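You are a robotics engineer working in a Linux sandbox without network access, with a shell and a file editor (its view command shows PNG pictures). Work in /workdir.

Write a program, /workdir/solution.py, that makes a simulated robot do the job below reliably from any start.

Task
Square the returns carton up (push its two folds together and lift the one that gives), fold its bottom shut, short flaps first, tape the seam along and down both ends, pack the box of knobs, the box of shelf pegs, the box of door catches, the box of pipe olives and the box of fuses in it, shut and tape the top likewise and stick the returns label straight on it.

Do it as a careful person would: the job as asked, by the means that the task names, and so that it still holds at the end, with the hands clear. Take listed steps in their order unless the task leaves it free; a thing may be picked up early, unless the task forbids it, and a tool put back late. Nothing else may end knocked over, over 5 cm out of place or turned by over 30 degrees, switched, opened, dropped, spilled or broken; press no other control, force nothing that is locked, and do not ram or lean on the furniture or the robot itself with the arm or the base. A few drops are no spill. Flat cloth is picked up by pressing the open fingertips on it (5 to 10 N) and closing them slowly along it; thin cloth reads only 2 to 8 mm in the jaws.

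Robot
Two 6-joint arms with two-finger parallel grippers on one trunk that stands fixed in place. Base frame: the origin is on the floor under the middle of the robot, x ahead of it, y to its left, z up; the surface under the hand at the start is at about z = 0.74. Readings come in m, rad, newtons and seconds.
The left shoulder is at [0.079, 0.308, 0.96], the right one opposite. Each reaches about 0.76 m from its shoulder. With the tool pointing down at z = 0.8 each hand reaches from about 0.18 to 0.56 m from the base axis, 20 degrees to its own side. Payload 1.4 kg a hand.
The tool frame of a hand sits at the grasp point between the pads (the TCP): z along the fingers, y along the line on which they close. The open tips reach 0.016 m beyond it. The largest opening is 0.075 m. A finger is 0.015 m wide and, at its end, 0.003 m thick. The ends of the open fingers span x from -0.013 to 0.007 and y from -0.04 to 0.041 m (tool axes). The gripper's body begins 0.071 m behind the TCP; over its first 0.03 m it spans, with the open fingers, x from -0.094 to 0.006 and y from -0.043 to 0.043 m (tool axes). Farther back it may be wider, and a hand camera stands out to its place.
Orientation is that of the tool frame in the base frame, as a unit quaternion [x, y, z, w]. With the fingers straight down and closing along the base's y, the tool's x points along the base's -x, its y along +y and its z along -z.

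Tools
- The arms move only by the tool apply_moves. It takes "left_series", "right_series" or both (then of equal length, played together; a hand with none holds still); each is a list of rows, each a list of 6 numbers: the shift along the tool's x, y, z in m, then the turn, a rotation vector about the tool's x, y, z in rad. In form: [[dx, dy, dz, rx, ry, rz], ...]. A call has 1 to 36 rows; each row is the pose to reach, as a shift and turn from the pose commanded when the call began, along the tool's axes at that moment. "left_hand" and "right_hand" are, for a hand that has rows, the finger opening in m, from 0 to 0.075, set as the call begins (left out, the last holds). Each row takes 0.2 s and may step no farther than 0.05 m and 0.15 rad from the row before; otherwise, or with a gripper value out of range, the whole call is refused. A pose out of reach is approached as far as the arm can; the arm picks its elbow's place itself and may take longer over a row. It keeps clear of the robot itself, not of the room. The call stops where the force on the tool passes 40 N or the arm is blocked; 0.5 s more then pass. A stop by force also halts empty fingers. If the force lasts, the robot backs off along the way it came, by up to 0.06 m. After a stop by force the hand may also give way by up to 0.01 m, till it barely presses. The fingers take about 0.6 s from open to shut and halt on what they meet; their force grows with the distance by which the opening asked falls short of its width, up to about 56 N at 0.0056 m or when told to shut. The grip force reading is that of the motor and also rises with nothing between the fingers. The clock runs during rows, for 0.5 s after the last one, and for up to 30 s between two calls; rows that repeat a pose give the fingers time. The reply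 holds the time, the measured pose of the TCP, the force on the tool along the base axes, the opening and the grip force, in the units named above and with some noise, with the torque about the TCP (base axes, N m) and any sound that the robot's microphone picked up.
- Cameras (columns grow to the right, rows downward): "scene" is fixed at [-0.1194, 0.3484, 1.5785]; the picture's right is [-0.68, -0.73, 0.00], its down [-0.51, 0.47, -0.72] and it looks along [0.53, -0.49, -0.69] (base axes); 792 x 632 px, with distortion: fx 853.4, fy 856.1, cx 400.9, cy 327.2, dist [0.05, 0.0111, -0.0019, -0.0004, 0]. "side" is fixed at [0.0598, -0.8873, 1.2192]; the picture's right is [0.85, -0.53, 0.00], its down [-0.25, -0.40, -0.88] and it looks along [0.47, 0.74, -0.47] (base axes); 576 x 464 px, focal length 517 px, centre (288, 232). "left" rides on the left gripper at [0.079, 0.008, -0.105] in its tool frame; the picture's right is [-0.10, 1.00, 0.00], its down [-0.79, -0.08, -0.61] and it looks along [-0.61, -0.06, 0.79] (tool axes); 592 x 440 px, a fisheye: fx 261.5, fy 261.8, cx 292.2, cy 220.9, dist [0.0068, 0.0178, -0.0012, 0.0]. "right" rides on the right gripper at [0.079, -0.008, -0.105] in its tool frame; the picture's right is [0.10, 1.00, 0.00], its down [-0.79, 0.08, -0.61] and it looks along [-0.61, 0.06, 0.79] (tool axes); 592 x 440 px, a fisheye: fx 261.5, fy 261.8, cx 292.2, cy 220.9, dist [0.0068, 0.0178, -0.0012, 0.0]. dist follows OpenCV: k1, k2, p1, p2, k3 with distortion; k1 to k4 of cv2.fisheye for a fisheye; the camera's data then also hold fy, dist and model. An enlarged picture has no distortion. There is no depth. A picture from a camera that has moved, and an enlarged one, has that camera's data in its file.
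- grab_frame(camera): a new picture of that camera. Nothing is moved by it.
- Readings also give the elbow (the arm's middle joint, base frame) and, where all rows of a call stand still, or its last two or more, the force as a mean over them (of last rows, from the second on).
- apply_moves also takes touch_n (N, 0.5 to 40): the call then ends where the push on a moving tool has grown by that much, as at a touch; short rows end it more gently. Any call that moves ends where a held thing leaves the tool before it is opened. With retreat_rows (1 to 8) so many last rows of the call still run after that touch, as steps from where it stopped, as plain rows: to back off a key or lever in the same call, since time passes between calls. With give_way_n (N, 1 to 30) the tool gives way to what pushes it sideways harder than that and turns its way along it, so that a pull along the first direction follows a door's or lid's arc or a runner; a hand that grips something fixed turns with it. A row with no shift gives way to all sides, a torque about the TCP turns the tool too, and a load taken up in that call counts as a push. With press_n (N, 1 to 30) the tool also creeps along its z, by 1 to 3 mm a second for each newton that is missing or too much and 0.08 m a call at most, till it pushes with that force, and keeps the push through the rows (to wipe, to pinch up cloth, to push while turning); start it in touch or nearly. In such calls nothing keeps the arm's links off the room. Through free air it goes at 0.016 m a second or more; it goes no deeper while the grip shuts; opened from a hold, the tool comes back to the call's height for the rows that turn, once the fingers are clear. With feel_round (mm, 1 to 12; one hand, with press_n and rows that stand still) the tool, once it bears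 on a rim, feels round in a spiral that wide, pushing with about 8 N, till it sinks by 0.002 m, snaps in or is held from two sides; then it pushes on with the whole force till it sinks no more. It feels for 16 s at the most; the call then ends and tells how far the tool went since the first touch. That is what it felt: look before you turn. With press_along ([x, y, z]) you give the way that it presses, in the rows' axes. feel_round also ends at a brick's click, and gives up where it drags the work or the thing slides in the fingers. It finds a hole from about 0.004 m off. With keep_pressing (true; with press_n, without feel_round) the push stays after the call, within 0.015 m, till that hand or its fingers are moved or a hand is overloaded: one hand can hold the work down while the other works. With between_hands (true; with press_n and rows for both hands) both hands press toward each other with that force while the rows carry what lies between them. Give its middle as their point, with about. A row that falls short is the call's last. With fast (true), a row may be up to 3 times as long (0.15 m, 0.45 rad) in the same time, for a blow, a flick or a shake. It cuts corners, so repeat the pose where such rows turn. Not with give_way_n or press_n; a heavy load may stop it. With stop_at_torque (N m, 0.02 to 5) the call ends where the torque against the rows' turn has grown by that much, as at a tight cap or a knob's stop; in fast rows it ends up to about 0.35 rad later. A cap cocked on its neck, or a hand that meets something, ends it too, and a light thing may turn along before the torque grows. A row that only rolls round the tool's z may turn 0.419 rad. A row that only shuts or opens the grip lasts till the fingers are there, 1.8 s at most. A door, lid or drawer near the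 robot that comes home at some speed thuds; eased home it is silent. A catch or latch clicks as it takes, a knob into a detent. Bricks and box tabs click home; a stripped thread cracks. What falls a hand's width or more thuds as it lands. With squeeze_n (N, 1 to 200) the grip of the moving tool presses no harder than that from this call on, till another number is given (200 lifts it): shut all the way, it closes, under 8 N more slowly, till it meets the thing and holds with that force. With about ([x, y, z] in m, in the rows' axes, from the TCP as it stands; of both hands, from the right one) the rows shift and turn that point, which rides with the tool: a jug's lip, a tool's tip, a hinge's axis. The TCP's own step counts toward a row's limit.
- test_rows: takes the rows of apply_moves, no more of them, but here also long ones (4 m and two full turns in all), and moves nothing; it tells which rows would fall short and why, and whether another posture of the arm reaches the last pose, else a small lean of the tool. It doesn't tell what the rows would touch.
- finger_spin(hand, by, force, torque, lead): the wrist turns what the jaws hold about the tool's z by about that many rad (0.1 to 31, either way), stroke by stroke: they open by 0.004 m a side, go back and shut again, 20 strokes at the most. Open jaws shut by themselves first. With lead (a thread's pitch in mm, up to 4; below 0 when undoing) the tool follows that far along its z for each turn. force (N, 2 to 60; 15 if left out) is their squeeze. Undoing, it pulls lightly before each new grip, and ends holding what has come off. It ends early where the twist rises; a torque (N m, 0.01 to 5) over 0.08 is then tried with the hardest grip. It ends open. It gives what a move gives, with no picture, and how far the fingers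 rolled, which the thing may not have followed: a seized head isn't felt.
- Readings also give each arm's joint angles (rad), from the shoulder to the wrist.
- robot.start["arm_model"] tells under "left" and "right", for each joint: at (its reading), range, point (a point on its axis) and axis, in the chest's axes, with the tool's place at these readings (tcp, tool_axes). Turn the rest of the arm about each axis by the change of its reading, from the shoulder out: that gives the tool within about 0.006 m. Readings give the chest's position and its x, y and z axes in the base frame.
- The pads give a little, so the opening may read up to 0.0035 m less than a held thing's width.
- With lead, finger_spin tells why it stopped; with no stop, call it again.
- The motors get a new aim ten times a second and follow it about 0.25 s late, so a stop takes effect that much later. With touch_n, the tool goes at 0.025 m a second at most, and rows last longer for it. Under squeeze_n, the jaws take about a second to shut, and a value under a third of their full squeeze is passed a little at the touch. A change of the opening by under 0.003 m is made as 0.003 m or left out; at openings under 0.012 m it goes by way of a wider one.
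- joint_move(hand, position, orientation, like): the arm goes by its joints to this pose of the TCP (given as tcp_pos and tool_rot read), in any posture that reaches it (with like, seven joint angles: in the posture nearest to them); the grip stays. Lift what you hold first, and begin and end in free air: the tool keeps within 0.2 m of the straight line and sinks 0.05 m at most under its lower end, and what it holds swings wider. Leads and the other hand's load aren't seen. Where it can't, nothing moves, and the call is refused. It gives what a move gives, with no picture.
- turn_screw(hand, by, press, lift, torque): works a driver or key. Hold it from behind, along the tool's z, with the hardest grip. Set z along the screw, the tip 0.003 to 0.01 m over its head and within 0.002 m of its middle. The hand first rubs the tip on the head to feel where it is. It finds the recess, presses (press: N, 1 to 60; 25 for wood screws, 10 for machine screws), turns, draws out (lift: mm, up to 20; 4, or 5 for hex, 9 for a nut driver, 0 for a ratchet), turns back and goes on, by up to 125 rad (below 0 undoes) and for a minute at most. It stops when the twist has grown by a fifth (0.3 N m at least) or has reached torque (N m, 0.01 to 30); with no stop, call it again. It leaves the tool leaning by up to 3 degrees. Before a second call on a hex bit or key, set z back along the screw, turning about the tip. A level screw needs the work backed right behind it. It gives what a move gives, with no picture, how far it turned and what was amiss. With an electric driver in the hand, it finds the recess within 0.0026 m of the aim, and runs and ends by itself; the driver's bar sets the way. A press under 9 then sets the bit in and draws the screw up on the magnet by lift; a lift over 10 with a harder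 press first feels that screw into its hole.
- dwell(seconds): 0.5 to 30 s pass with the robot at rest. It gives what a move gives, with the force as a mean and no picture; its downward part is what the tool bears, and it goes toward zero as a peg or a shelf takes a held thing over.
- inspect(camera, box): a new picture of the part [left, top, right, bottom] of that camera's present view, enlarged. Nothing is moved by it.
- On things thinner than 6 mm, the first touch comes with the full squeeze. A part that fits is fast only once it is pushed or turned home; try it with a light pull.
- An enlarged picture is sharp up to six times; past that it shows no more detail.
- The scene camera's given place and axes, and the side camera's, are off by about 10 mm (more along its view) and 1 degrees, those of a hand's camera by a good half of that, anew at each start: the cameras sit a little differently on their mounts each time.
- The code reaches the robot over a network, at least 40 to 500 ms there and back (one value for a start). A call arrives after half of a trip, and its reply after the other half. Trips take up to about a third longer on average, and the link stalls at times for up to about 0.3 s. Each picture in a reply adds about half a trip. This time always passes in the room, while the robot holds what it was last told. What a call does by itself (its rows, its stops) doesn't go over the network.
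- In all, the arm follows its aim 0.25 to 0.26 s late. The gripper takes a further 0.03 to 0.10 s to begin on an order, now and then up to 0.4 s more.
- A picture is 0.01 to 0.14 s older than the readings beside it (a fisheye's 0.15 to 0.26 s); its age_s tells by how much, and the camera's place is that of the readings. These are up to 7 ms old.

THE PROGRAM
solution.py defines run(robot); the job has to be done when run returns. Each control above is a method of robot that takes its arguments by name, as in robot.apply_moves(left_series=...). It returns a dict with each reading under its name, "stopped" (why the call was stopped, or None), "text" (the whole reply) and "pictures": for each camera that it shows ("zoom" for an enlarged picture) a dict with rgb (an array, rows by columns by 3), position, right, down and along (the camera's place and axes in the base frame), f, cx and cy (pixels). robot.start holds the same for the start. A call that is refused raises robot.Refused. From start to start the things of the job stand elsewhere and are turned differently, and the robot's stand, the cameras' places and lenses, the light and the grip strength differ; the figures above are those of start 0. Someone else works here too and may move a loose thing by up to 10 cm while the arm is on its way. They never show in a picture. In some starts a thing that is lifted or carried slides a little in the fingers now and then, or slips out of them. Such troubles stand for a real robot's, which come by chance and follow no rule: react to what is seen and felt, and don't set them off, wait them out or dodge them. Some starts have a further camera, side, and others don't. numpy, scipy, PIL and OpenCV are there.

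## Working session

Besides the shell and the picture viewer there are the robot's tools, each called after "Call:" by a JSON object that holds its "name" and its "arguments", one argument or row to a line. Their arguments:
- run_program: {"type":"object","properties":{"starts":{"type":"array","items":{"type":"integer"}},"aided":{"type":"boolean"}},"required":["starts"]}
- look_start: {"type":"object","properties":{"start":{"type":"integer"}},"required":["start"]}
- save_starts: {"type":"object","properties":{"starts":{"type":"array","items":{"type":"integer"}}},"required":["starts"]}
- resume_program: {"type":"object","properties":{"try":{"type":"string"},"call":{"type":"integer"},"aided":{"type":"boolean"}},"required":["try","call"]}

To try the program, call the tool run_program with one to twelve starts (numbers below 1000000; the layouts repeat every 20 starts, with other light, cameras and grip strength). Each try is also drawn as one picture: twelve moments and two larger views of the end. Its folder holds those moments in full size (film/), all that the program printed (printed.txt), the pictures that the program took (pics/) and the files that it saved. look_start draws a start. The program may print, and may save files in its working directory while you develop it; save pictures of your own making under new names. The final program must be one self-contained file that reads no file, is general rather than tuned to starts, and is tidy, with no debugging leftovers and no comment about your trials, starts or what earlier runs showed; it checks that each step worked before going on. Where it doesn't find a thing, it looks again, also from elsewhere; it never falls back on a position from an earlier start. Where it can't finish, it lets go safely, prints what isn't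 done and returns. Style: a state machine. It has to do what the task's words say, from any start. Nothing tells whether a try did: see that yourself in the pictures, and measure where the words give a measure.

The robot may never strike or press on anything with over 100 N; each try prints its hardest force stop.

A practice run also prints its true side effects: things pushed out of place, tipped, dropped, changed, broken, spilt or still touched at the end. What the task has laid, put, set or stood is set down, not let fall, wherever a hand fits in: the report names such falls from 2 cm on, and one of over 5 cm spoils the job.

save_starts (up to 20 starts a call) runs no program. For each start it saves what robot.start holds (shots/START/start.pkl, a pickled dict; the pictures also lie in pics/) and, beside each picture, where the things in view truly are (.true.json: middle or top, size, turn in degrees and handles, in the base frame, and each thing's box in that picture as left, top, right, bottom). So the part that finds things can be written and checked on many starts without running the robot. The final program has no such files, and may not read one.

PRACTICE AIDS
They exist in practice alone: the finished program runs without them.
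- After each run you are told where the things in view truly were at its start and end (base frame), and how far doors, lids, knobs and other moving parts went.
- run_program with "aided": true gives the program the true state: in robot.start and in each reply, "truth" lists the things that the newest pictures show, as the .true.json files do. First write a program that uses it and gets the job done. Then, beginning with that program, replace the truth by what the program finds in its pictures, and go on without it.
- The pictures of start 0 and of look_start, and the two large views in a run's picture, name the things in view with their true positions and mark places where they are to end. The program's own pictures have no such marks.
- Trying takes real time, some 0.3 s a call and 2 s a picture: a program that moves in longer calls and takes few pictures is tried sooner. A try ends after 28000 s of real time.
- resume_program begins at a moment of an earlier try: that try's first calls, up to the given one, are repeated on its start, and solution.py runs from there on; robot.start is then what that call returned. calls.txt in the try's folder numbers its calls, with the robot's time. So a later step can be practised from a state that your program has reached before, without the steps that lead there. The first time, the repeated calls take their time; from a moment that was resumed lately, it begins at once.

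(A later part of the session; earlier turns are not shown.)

```bash
cd /workdir && cat src/k_tape.py
```

```text
# ----------------------------------------------------------------------------
# Taping. The right hand draws the gun over the carton from its +x end to its -x end, the handle leading,
# while the left hand holds the flaps and the carton down.
# ----------------------------------------------------------------------------
AT_END, ON_TOP, DOWN_THE_END = END + ROLLER, LID + ROLLER, LID - 0.052
HOLDING, STEADYING, BRACED = vec(2, 0, -15), vec(0, -2.5, -13), vec(-2, -1.5, -14)


def handle_grip(place, lean, side, cant=0.0):
    """The tool in the gun's frame, leaning toward the roller and canted round the handle.
    Its camera is on the roller's side, or (-1) on the other."""
    R = rot(X, cant) @ axes(vec(np.sin(lean), 0, -np.cos(lean)), x=times(side, X))
    return pose(vec(place, HANDLE[1], 0.008 * np.abs(cant) - 0.002), R)


HANDLE_OPENING = 0.054
WORKING_GRIP = handle_grip(-0.19, rad(22), 1)


def gun_at(carton, x, z, tilt):
    """The gun with its roller at a place in the plane of the seam, its handle raised by some angle (degrees)."""
    ahead = vec(np.cos(rad(tilt)), 0, -np.sin(rad(tilt)))
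    side = vec(np.sin(rad(tilt)), 0, np.cos(rad(tilt)))
    return carton.T @ pose(vec(x, 0, z), columns(ahead, side, np.cross(ahead, side)))


def gun_way(first, last):
    """Places, tilts and pushes of the gun: up the first end, along the top, over the edge, down the other end,
    the cut, and away."""
    x = vec(AT_END, AT_END, 0.075, 0, ROLLER - END, -END, -AT_END - 0.012, -AT_END, -AT_END, -AT_END - 0.03)
    z = vec(DOWN_THE_END, LID, *[ON_TOP] * 3, ON_TOP + 0.008, ON_TOP, *[DOWN_THE_END] * 3)
    tilt = vec(first, first, first - 20, (first + last) / 2 - 10, last + 10, last, last, last, 60, 55)
    return x, z, tilt, vec((-6, -6, 0, 0, 0, 0, 0, 6, 5, 0), 0, (0, 0, -7, -7, -7, 0, 0, 0, 0, 0))


class Taping(Folding):
    def rate_handle(self, poses):
        """How well the right hand can come down on the lying gun in each of some poses."""
        return self.rate("right", chained(over(poses, 0.07), poses), HANDLE_OPENING, ("table", GUN), gripped=self.room["table"])

    def shift_gun(self, places, worth):
        """Carries the gun close over the table, in whatever grip serves, to the best of some places."""
        def way(place, share):
            return between(self.things[GUN].T @ pose(HANDLE), place @ pose(HANDLE), share) @ pose(-HANDLE)

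        place, lean, side, cant = choices((-0.195, -0.235, -0.275), rad([-22, -10, 0, 10, 22, 34, 46]), (1, -1), rad([0, -12, -26, -40]))
        grips, gun, arm = handle_grip(place, lean, side, cant), self.things[GUN], self.arms["right"]
        picks = self.rate_handle(gun.T @ grips)
        picks[gaps_of(arm.balls(arm.linkage.inverse(gun.T @ grips[:, 0])[0], 0.02), [], gripped=gun.bounds()) < -0.008] = -1
        ease = np.minimum(picks, 0.01) + (0.2 * place + 0.05 * cant - 0.015 * np.abs(lean))[:, 0]
        plans = [(-1,)]
        for i in [i for i in np.argsort(-ease) if picks[i] > 0.003]:
            room = np.minimum(self.rate_handle(places[:, None] @ grips[i]),
                              self.rate("right", way(places[:, None], vec(0.25, 0.5, 0.75)) @ grips[i], 0.02, ("table", GUN)))
            score = np.where(room > 0.003, ease[i] + np.minimum(room, 0.012) + worth + 1, -1)
            if score.max(initial=-1) > 0:
                plans.append((score.max(), i, np.argmax(score)))
            if len(plans) > 8:
                break
        _, i, k = plans[best(np.array([plan[0] for plan in plans]), "shift the gun")]
        note("  gun to", origin(places[k]).round(3), deg(yaw_of(axis(places[k], 0))).round(), place[i], deg(lean[i]), side[i], deg(cant[i]))  # DEV
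        self.grasp("right", GUN, grips[i, 0], HANDLE_OPENING)
        poses = raised(way(places[k], np.linspace(0, 1, 9)) @ grips[i, 0], 0.012)
        self.move({"right": poses}, speed=0.08, turn=0.5, hold=1)
        self.leave("right", places[k], HANDLE_OPENING)

    def gun_places(self, reach, turns):
        """Free places for the gun round the one where it was found, and how far they are from that."""
        line = np.linspace(-reach, reach, 15 if reach > 0.03 else 5)
        dx, dy, turn = choices(line, line, turns)
        middle = self.taken_from.get(GUN, self.things[GUN].T) @ pose(GUN_MIDDLE)
        places = (shifted(middle, vec(dx, dy, 0)) @ pose(R=rot(Z, turn)) @ pose(-GUN_MIDDLE))[:, 0]
        zone = [block(site, LENGTH + 0.3, WIDTH + 0.15, 0.3) for site in (self.bottom_site, self.top_site) if reach > 0.03]
        free = self.free_places(self.things[GUN], places, 0.015, [GUN], zone)
        return places[free], (np.hypot(dx, dy) + 0.08 * np.abs(turn))[free, 0]

    def resting_places(self):
        """Places where the gun can be taken and laid down in the working grip."""
        places, far = self.gun_places(0.22, rad(np.arange(0, 101, 10)))
        room = self.rate_handle(places[:, None] @ WORKING_GRIP)
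        return places[room > 0.008], (np.minimum(room, 0.018) - 0.1 * far)[room > 0.008]

    def take_gun(self):
        for _ in range(3):
            if self.rate_handle(self.things[GUN].T @ WORKING_GRIP[None, None])[0] < 0.004:
                self.shift_gun(*self.resting_places())
        self.pick("right", GUN, WORKING_GRIP, HANDLE_OPENING)

    def lay_gun(self):
        places, worth = self.resting_places()
        self.put("right", places[best(worth + 1, "lay the gun down")], HANDLE_OPENING)

    def stow_gun(self):
        """Puts the gun back as it was found."""
        for _ in range(3):
            distance, angle = gap(self.things[GUN].T @ pose(GUN_MIDDLE), self.taken_from[GUN] @ pose(GUN_MIDDLE))
            if distance < 0.026 and angle < rad(14):
                return
            places, far = self.gun_places(0.014, rad([-8, -4, 0, 4, 8]))
            self.shift_gun(places, -0.6 * far)
        raise Trouble("the gun isn't back in its place")

    def plan_taping(self, carton):
        """The gun's tilts at the two ends, and the left hand's holds across the seam and beside it."""
        shut, right, left = carton.folded(range(4), SHUT), self.arms["right"], self.arms["left"]
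        balls = Gun().balls()
        held = np.column_stack([at(inv(WORKING_GRIP), balls[:, :3]), balls[:, 3]])
        first, last = choices((95, 100, 105, 110), (20, 25, 30, 35))
        x, z, tilt, push = gun_way(first[:, 0], last[:, 0])
        poses = gun_at(carton, x, z, tilt) @ WORKING_GRIP
        wrench = Path(poses, np.tile(along(carton.T, push), (len(poses), 1)), origin(inv(WORKING_GRIP))).wrench.reshape(len(poses), -1, 6)
        room = self.rate("right", poses, 0.02, ["carton", GUN], touched=shut.blocks(), held=held, wrench=wrench)
        k = int(np.argmax(np.minimum(room, 0.015) - 0.0002 * (np.abs(first - 105) + np.abs(last - 30))[:, 0]))
        postures = right.bearing(poses[k], wrench[k])
        (middles, radii), (commanded, _) = (right.linkage.balls(Q, 0.02, held) for Q in postures)

        def hold(poses, width, force, stages, cost, **exempt):
            """The robot keeps the arms apart as they are commanded, which is well ahead of where they press."""
            other = middles[stages].reshape(-1, 3), np.tile(radii, len(middles[stages]))
            wrench = np.append(along(carton.T, force), NOWHERE)
            room = np.minimum(self.rate("left", chained(raised(poses, 0.073), poses), width, ["carton", GUN], other=other, **exempt),
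                              self.rate("left", poses, width, list(self.room), wrench=wrench))
            told = left.bearing(poses[:, 0], wrench)[1]
            strain = left.strain(poses[:, 0], told)
            room, fine = np.minimum(room, 0.13 - 0.11 * strain), room > -0.01
            P, sizes = left.balls(told[fine])
            arms = off_balls(P[:, :BODY.start], sizes[:BODY.start], commanded[stages, :FINGERS.stop].reshape(-1, 3),
                             np.tile(radii[:FINGERS.stop], len(middles[stages])))
            room[fine] = np.minimum(room[fine], arms - 0.016)
            i = int(np.argmax(2 * np.minimum(room, 0.016) - 0.014 * strain - cost[:, 0] + self.whim(len(cost))))
            return room[i], inv(carton.T) @ poses[i, 0]

        x, lean, tip, turn, face = choices((-0.01, -0.03, -0.05, -0.07), rad(np.arange(0, 46, 5)), rad([-8, 0, 8]), rad([-15, 0, 15]), (0, math.pi))
        across = hold(carton.T @ tip_at(vec(x, 0, LID), rot(X, tip) @ aimed(turn, lean, face)), OPEN, 1.2 * HOLDING, slice(3),
                      0.05 * np.abs(x + 0.03) + 0.02 * np.abs(tip) + 0.015 * np.abs(turn), gripped=shut.blocks())
        x, yaw, lean, roll = choices((-0.1, -0.08, -0.06, -0.04, -0.02), rad(np.arange(-130, -19, 10)),
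                                     rad(np.arange(30, 73, 7)), rad(np.arange(-180, 180, 30)))
        beside = hold(tip_at(at(carton.T, vec(x, 0.064, LID)), aimed(yaw, lean, roll)), 0, BRACED, slice(2, None),
                      0.2 * np.abs(x + 0.02), touched=shut.blocks())
        note("  taping", first[k], last[k], room[k].round(3), across[0].round(3), origin(across[1]).round(3), axis(across[1], 2).round(2), beside[0].round(3), origin(beside[1]).round(3), axis(beside[1], 2).round(2))  # DEV
        return min(room[k], across[0], beside[0]), (first[k, 0], last[k, 0]), across[1], beside[1]

    def hold_flaps(self, hold):
        """Presses both long flaps down with the open left hand, then narrows it to the seam."""
        self.travel({"left": raised(self.carton.T @ hold, 0.072)}, {"left": OPEN}, margin=0.015)
        self.confirm_carton(["left"])
        T, push = self.carton.T @ hold, along(self.carton.T, HOLDING)
        self.move({"left": raised(T, 0.066)})
        self.settle("left")
        self.move({"left": Path(raised(T, vec(0.045, 0.02, 0)), times(vec(0.13, 0.67, 1.2), push))}, speed=0.06)
        if self.off_course("left")[2] > 0.018:
            raise Trouble("the flaps haven't gone down")
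        self.eyes.expect(self.carton.folded(range(4), SHUT), carton_doubt(0.006, 0.04, 0.03, dict.fromkeys(LONG, 0.05)))
        self.watch(["left"])
        aside = abs(at(inv(self.carton.T) @ self.arms["left"].now, TIP)[1])
        note("  hold aside", round(aside, 4))  # DEV
        if aside > 0.016:
            raise Trouble("the left hand has slid off the seam")
        self.move({"left": Path(T, push)}, grip={"left": 0.028 + 1.6 * aside}, hold=3)
        self.eyes.expect(self.carton.folded(range(4), SHUT), carton_doubt(0.004, 0.03, 0.02))

    def gauge_gun(self):
        """Looks at the gun in the hand, for where its roller is."""
        name, grip, width = self.holding["right"]
        tool = self.arms["right"].now
        gun = HeldGun(tool, grip)
        views = self.views(corners(gun.bounds()))
        for view in views:
            view.screen = view.screen[:-len(self.arms["right"].held)]
        fit = self.eyes.refine(gun, views, vec(0.003, 0.001, 0.003, 0.01, 0.05, 0.01), self.screens(), starts=(30, 4, 1))
        self.show("gauge", views, fit)  # DEV
        note("  roller in hand off by", (1000 * at(inv(gun.T), origin(fit.thing.T))).round(1))  # DEV
        if fit.share > 0.4:
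            self.holding["right"] = name, inv(fit.thing.T) @ tool, width

    def roller(self):
        """Where the gun's roller is, in the carton's frame."""
        p = origin(inv(self.carton.T) @ self.arms["right"].now @ inv(self.holding["right"][1]))
        note("    roller", (1000 * p).round(), self.heard.count("rip"), "snap" in self.heard)  # DEV
        return p

    def draw(self, x, z, tilt, push=NOWHERE, speed=0.04, lead=NOWHERE, brace=None, hold=0):
        """Takes the roller through some places with some push, and has the left hand change its own to brace."""
        grip = self.holding["right"][1]
        poses = shifted(gun_at(self.carton, np.atleast_1d(x), z, np.asarray(tilt, float)) @ grip, along(self.carton.T, lead))
        paths = {"right": Path(poses, along(self.carton.T, push), origin(inv(grip)))}
        if brace is not None:
            paths["left"] = Path(self.arms["left"].goal, along(self.carton.T, brace))
        self.move(paths, speed, 0.45, hold=hold)
        self.check_hold("right")

    def roll_end(self, end, start, stop, tilt, brace):
        """Rolls up or down an end of the carton; again, if the roller slips over the edge or too little tape
        is heard to come off. Gives the roller's distance along the carton."""
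        for attempt, force in enumerate((6, 6.5, 7)):
            self.heard = []
            self.draw(end * (AT_END + 0.012), start, tilt, speed=0.06)
            self.settle("right")
            self.draw(end * (AT_END - 0.006), start, tilt)
            x, lead = self.roller()[0], NOWHERE
            for share in (0.5, 1):
                self.draw(x, start, tilt, -end * share * force * X, 0.08, lead, brace)
                there = self.roller()
                lead = -min(2 * max(there[2] - start, 0), 0.025) * Z
                if abs(there[0] - x) > 0.02:
                    start -= 0.005 * (start > stop)
                    break
            else:
                self.draw(x, stop, tilt, -end * force * X, lead=lead * (start < stop), hold=1)
                there = self.roller()
                if abs(there[0] - x) < 0.02 and (self.heard.count("rip") >= 2 or attempt):
                    return x
            clear = there[2] + 0.012 * (there[2] > LID)
            self.draw(vec(there[0], end * (AT_END + 0.012)), clear, tilt, speed=0.08)
        raise Trouble("the roller doesn't stay on the carton's end")

    def roll_top(self, start, places, z, tilts, lead=NOWHERE):
        """Presses the roller on the seam, rolls it from place to place, steering by where it has got to,
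        and eases it off."""
        self.draw(start, z, np.interp(start, *tilts), vec(-1, 0, -8), 0.08, lead * Y, hold=1)
        for x in places:
            self.draw(x, z, np.interp(x, *tilts), -7.5 * Z, 0.05, lead)
            there = self.roller()
            lead = np.clip(lead + (vec(x, 0, 0) - there) * (0.8, 0.6, 0), -0.02, 0.02)
            if abs(there[0] - x) > 0.045 or abs(there[1]) > 0.03 or there[2] < z - 0.025:
                raise Trouble("the roller has left the seam")
        self.draw(there[0], z, np.interp(x, *tilts), speed=0.08)
        return lead

    def start_strip(self, first, on_top):
        """Tapes up the first end and over the edge. Gives the roller's height on the top, and its lead there."""
        self.gauge_gun()
        self.watch()
        x = self.roll_end(1, DOWN_THE_END, LID - 0.012, first, HOLDING + 0.5 * X)
        self.draw(x, self.roller()[2], first, speed=0.08, brace=HOLDING - X)
        self.heard = []
        self.draw(vec(x + 0.004, x, END - 0.012), vec(LID, LID + 0.026, LID + 0.022), first - vec(0, 5, 10), speed=0.06)
        self.settle("right")
        self.draw(END - 0.012, ON_TOP - 0.006, first - 10)
        z = min(self.roller()[2], ON_TOP - 0.002)
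        lead = self.roll_top(END - 0.012, (0.085, 0.062), z, on_top)
        if "rip" not in self.heard:
            raise Trouble("no tape comes off on the seam")
        return z, lead

    def tape(self):
        """One strip: up the first end, along the seam, down the other end, and the cut."""
        if "right" not in self.holding:
            self.watch()
            self.centre()
            self.take_gun()
        score, (first, last), across, beside = self.plan_taping(self.carton)
        best(np.array([score + 0.006]), "tape the carton where it stands")
        xs, zs, tilts, _ = gun_way(first, last)
        self.approach("right", gun_at(self.carton, xs[:3] + vec(0.035, 0, 0), zs[:3], tilts[:3]) @ WORKING_GRIP, margin=0.018)
        unheld, on_top = self.carton, (xs[4:0:-1], tilts[4:0:-1])
        try:
            self.hold_flaps(across)
            z, lead = self.start_strip(first, on_top)
        except Trouble:
            self.eyes.expect(unheld.placed(self.carton.T), carton_doubt(0.004, 0.03))
            raise
        self.shift_hold(beside)
        self.roll_top(self.roller()[0] + 0.005, (0.025, -0.015, -0.055, -0.085, -0.1, xs[4]), z, on_top, lead)
        self.eyes.loosen(carton_doubt(0.003, 0.02))
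        self.watch(["left"])
        self.draw(xs[5:7], z + vec(0.008, 0), last, speed=0.06)
        x = self.roll_end(-1, z - 0.023, DOWN_THE_END, last, BRACED)
        self.cut(x)
        self.draw(x - vec(0, 0.03), DOWN_THE_END, 55, speed=0.08, brace=STEADYING)
        self.lift_left()
        self.stand_back(["left"])
        self.draw(x - 0.035, LID + 0.04, 55, speed=0.12)
        self.lay_gun()

    def lift_left(self):
        T = self.arms["left"].now
        self.move({"left": chained(T, raised(T, 0.055))}, speed=0.12)

    def shift_hold(self, beside):
        """Takes the left hand off the seam and presses the carton down beside it."""
        self.lift_left()
        self.travel({"left": raised(self.carton.T @ beside, 0.035)}, {"left": 0}, margin=0.012)
        self.eyes.loosen(carton_doubt(0.003, 0.02, flaps=dict.fromkeys(LONG, 0.06)))
        self.watch(["left"])
        T = self.carton.T @ beside
        self.move({"left": Path(chained(raised(T, 0.02), T, T), times(vec(0, 0, 1), along(self.carton.T, STEADYING)))}, speed=0.08)

    def cut(self, x):
        """Tilts the gun against the end till its blade is heard to part the tape."""
        self.heard = []
        for tilt, force in ((45, 4), (56, 5), (66, 6), (75, 6)):
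            there = self.roller()[0]
            if "snap" in self.heard:
                return
            if there > x + 0.03:
                raise Trouble("the roller has slipped off the carton's end")
            self.draw(there, DOWN_THE_END, tilt, force * X, speed=0.05)

    def taped_share(self, line, hand, normal):
        """How much of a line on the carton shows tape: it has another colour than the card beside it, or a glare."""
        P = at(self.carton.T, line[:, None, None] + times([(-0.01, -0.014, -0.037, -0.046), (0.01, 0.014, 0.037, 0.046)], Y) + 0.002 * normal)
        self.face(hand, P[::4, 0, 0], along(self.carton.T, normal), 0.7)
        view = self.eyes.take(hand)
        tones, seen = view.sample(P, self.carton.blocks())
        more = tones[:, :, :2].mean(2) - tones[:, :, 2:].mean(2)
        more[..., 0] = 0.5 * np.maximum(more[..., 0], 0)
        seen = seen.all(2)
        shown = (norm(more) * seen).sum(1) > 0.1 * seen.sum(1)
        note("  tape", "".join("?" if not s.any() else str(int(np.clip(30 * m[s].mean(), 0, 9))) for m, s in zip(norm(more), seen)))  # DEV
        im = view.rgb.copy(); [cv2.circle(im, tuple(p.round().astype(int).tolist()), 1, (0, 255, 0), -1) for p in view.project(P[::3]).reshape(-1, 2)]; cv2.imwrite(f"see/{self.calls():04d}_tape.jpg", im[:, :, ::-1])  # DEV
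        return shown[seen.any(1)].mean() if seen.any() else 0.0

    def check_tape(self):
        self.eyes.loosen(carton_doubt(0.006, 0.05, flaps=dict.fromkeys(LONG, 0.04)))
        self.watch()
        if self.least(LONG) < 70:
            return False
        self.eyes.carton = self.carton.folded(range(4), SHUT)
        down = LID - np.arange(0.006, 0.034, 0.003)
        return (self.taped_share(vec(np.arange(0.006 - END, END - 0.005, 0.004), 0, LID), "right", Z) > 0.92
                and self.taped_share(vec(END, 0, down), "right", X) > 0.75
                and self.taped_share(vec(-END, 0, down), "left", -X) > 0.75)
```

```bash
cd /workdir && cat tv.sh; S='s/share \([0-9.]*\).* p \[\(.*\)\] wall.*yaw \(.*\) up/\1 [\2] yaw \3/'; W=250 ./tv.sh 062 125 "TROUBLE BOTTOM_TAPE" 62 1 1 | sed "$S"
```

```text
#!/bin/bash
# tv.sh RUN START PATTERN [before] [after] [nth] : trace lines round a pattern
f=$(ls -d /workdir/runs/${1}*_start$2)/trace.txt
n=$(grep -n -- "$3" $f | sed -n "${6:-1}p" | cut -d: -f1); sed -n "$((n-${4:-10}>0?n-${4:-10}:1)),$((n+${5:-5}))p" $f | grep -v "plan get" | sed 's/^ *//' | cut -c1-${W:-190}
[307] t=368.5 l p=[382,-87,947] e=[-1,-2,5] a=2 F=[-2,2,16] w=30/4 r p=[549,-328,1055] e=[2,-1,3] a=1 F=[1,-4,-5] w=22/51 | heard: rip
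roller [137.   1.   2.] 1 False
[308] t=370.3 r p=[548,-329,1090] e=[1,-1,1] a=1 F=[1,-4,-6] w=22/51 | heard: rip
roller [138.   0.  36.] 2 False
roller [138.   0.  36.] 2 False
[309] t=371.7 l p=[383,-87,947] e=[-1,-2,5] a=1 F=[0,0,17] w=30/4 r p=[548,-328,1092] e=[0,0,3] a=1 F=[1,-1,-3] w=22/51
[310] t=374.1 r p=[516,-285,1139] e=[-2,-1,1] a=0 F=[2,-1,-2] w=22/51
[311] t=375.1 r p=[519,-284,1138] e=[1,0,0] a=1 F=[0,0,-2] w=22/51
[312] t=376.0 r p=[519,-283,1125] e=[0,1,3] a=0 F=[2,-1,-1] w=22/51
roller [112.   2.  61.] 0 False
[313] t=377.6 r p=[524,-289,1124] e=[2,1,1] a=1 F=[-2,0,1] w=22/51 | heard: rip
[314] t=379.4 r p=[497,-249,1131] e=[6,-5,1] a=3 F=[2,-1,4] w=22/51
roller [100.   4.  62.] 1 False
[315] t=381.3 r p=[457,-198,1133] e=[2,-3,1] a=2 F=[-1,-1,4] w=22/51 | heard: rip
roller [59. -2. 63.] 2 False
[316] t=382.9 r p=[463,-200,1133] e=[1,0,1] a=0 F=[-1,1,-6] w=22/51 | heard: rip
[317] t=384.9 l p=[384,-85,1001] e=[1,1,-1] a=1 F=[-3,4,-2] w=29
[318] t=389.8 l p=[428,-17,968] e=[-1,0,-1] a=1 F=[1,-1,1] w=0
see watch [321] sc+si+le 0.95 [ 0.426 -0.15   0.877] yaw -56.1 1.00 corner 89 flaps [90, 90, 90, 91] TRUE [0.354, -0.198, 0.876] yaw -57.0 tilt 90 lbf=90 lw=89 bbf=90 bw=91 fbf=90 rbf
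[322] t=392.7 l p=[427,-19,953] e=[-2,-2,19] a=3 F=[-1,2,19] w=0
roller [61.  3. 64.] 3 False
[323] t=394.5 r p=[466,-206,1133] e=[-2,5,1] a=1 F=[-2,0,2] w=22/51 | heard: rip
[324] t=396.8 r p=[413,-136,1129] e=[-1,-5,1] a=1 F=[3,0,3] w=22/51 | heard: rip, rip
roller [21. -4. 63.] 6 False
[325] t=399.0 r p=[378,-76,1119] e=[1,-4,1] a=1 F=[1,-2,3] w=22/51 | heard: rip
roller [-16.   0.  63.] 7 False
[326] t=400.8 r p=[346,-29,1112] e=[0,-3,2] a=1 F=[0,-3,1] w=22/51 | heard: rip
roller [-57.   0.  63.] 8 False
[327] t=402.3 r p=[324,4,1107] e=[1,-3,3] a=1 F=[-1,-2,2] w=22/51 | heard: rip
roller [-86.   1.  64.] 9 False
[328] t=403.5 r p=[312,21,1103] e=[1,-3,3] a=1 F=[0,-3,2] w=22/51 | heard: rip
roller [-100.    0.   64.] 10 False
[329] t=404.4 r p=[302,36,1101] e=[0,-1,4] a=1 F=[0,-3,2] w=22/51
roller [-115.    1.   64.] 10 False
[330] t=405.6 r p=[301,37,1101] e=[-1,-1,4] a=1 F=[0,-1,-5] w=22/51
see watch [333] sc+si+le 0.95 [ 0.425 -0.152  0.878] yaw -56.2 1.00 corner 89 flaps [90, 89, 90, 90] TRUE [0.353, -0.199, 0.876] yaw -57.0 tilt 90 lbf=90 lw=89 bbf=90 bw=91 fbf=90
[334] t=408.1 r p=[268,83,1081] e=[0,-1,5] a=2 F=[0,-3,-6] w=22/51
[335] t=409.1 r p=[267,83,1060] e=[-1,-1,7] a=2 F=[0,0,-2] w=22/51
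[336] t=410.0 r p=[269,84,1052] e=[1,-1,-1] a=1 F=[0,1,-3] w=22/51
[337] t=411.2 r p=[277,71,1051] e=[-1,2,-2] a=1 F=[1,3,-3] w=22/51
roller [-134.    1.   34.] 0 False
[338] t=412.2 l p=[428,-18,952] e=[-1,-1,18] a=3 F=[-1,-1,20] w=0 r p=[277,69,1050] e=[1,-4,-3] a=1 F=[-1,2,-5] w=22/51
roller [-129.   -4.   36.] 0 False
[339] t=413.1 l p=[428,-19,952] e=[-2,-1,18] a=3 F=[0,-1,19] w=0 r p=[279,63,1053] e=[3,-11,0] a=5 F=[-2,4,-2] w=22/51 | heard: rip
roller [-113.  -12.   50.] 1 False
[340] t=415.1 r p=[269,87,1063] e=[0,3,-2] a=1 F=[0,-4,-5] w=22/51
[341] t=416.1 r p=[267,86,1047] e=[-1,1,-1] a=1 F=[-1,0,-3] w=22/50
[342] t=417.1 r p=[268,86,1046] e=[0,1,-2] a=1 F=[0,0,-3] w=22/51
[343] t=418.2 r p=[278,71,1047] e=[0,1,-1] a=1 F=[0,3,-4] w=22/51
roller [-133.    2.   31.] 0 False
[344] t=419.2 l p=[428,-19,952] e=[-2,-1,18] a=3 F=[-1,-1,19] w=0 r p=[280,61,1047] e=[4,-11,-1] a=4 F=[-1,-1,-4] w=22/51
roller [-114.  -10.   41.] 0 False
[345] t=420.2 l p=[428,-19,952] e=[-2,-1,18] a=3 F=[2,0,18] w=0 r p=[283,50,1029] e=[6,-22,-4] a=9 F=[-4,3,-3] w=22/51
roller [-94. -22.  34.] 0 False
[346] t=422.4 r p=[267,87,1047] e=[-1,3,-2] a=1 F=[1,-4,-6] w=22/51
[347] t=423.3 r p=[267,87,1043] e=[-2,3,0] a=2 F=[0,-2,-4] w=22/50
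[348] t=424.3 r p=[267,86,1042] e=[-1,1,-1] a=1 F=[1,-1,-5] w=22/51
[349] t=425.4 r p=[275,71,1042] e=[-3,1,-2] a=1 F=[-1,4,-3] w=22/51
roller [-134.   -1.   25.] 0 False
[350] t=426.4 l p=[428,-18,952] e=[-2,-1,18] a=3 F=[-1,0,19] w=0 r p=[280,57,1045] e=[4,-17,1] a=6 F=[-1,0,-4] w=22/52
roller [-106.  -15.   43.] 0 False
[351] t=428.0 r p=[268,87,1056] e=[0,2,-2] a=1 F=[0,-4,-5] w=22/50
!!! TROUBLE BOTTOM_TAPE the roller doesn't stay on the carton's end
[352] t=429.8 l p=[426,-19,949] e=[-1,0,-3] a=0 F=[2,1,0] w=0 r p=[267,89,1057] e=[-1,2,1] a=2 F=[0,0,-4] w=22/51
```

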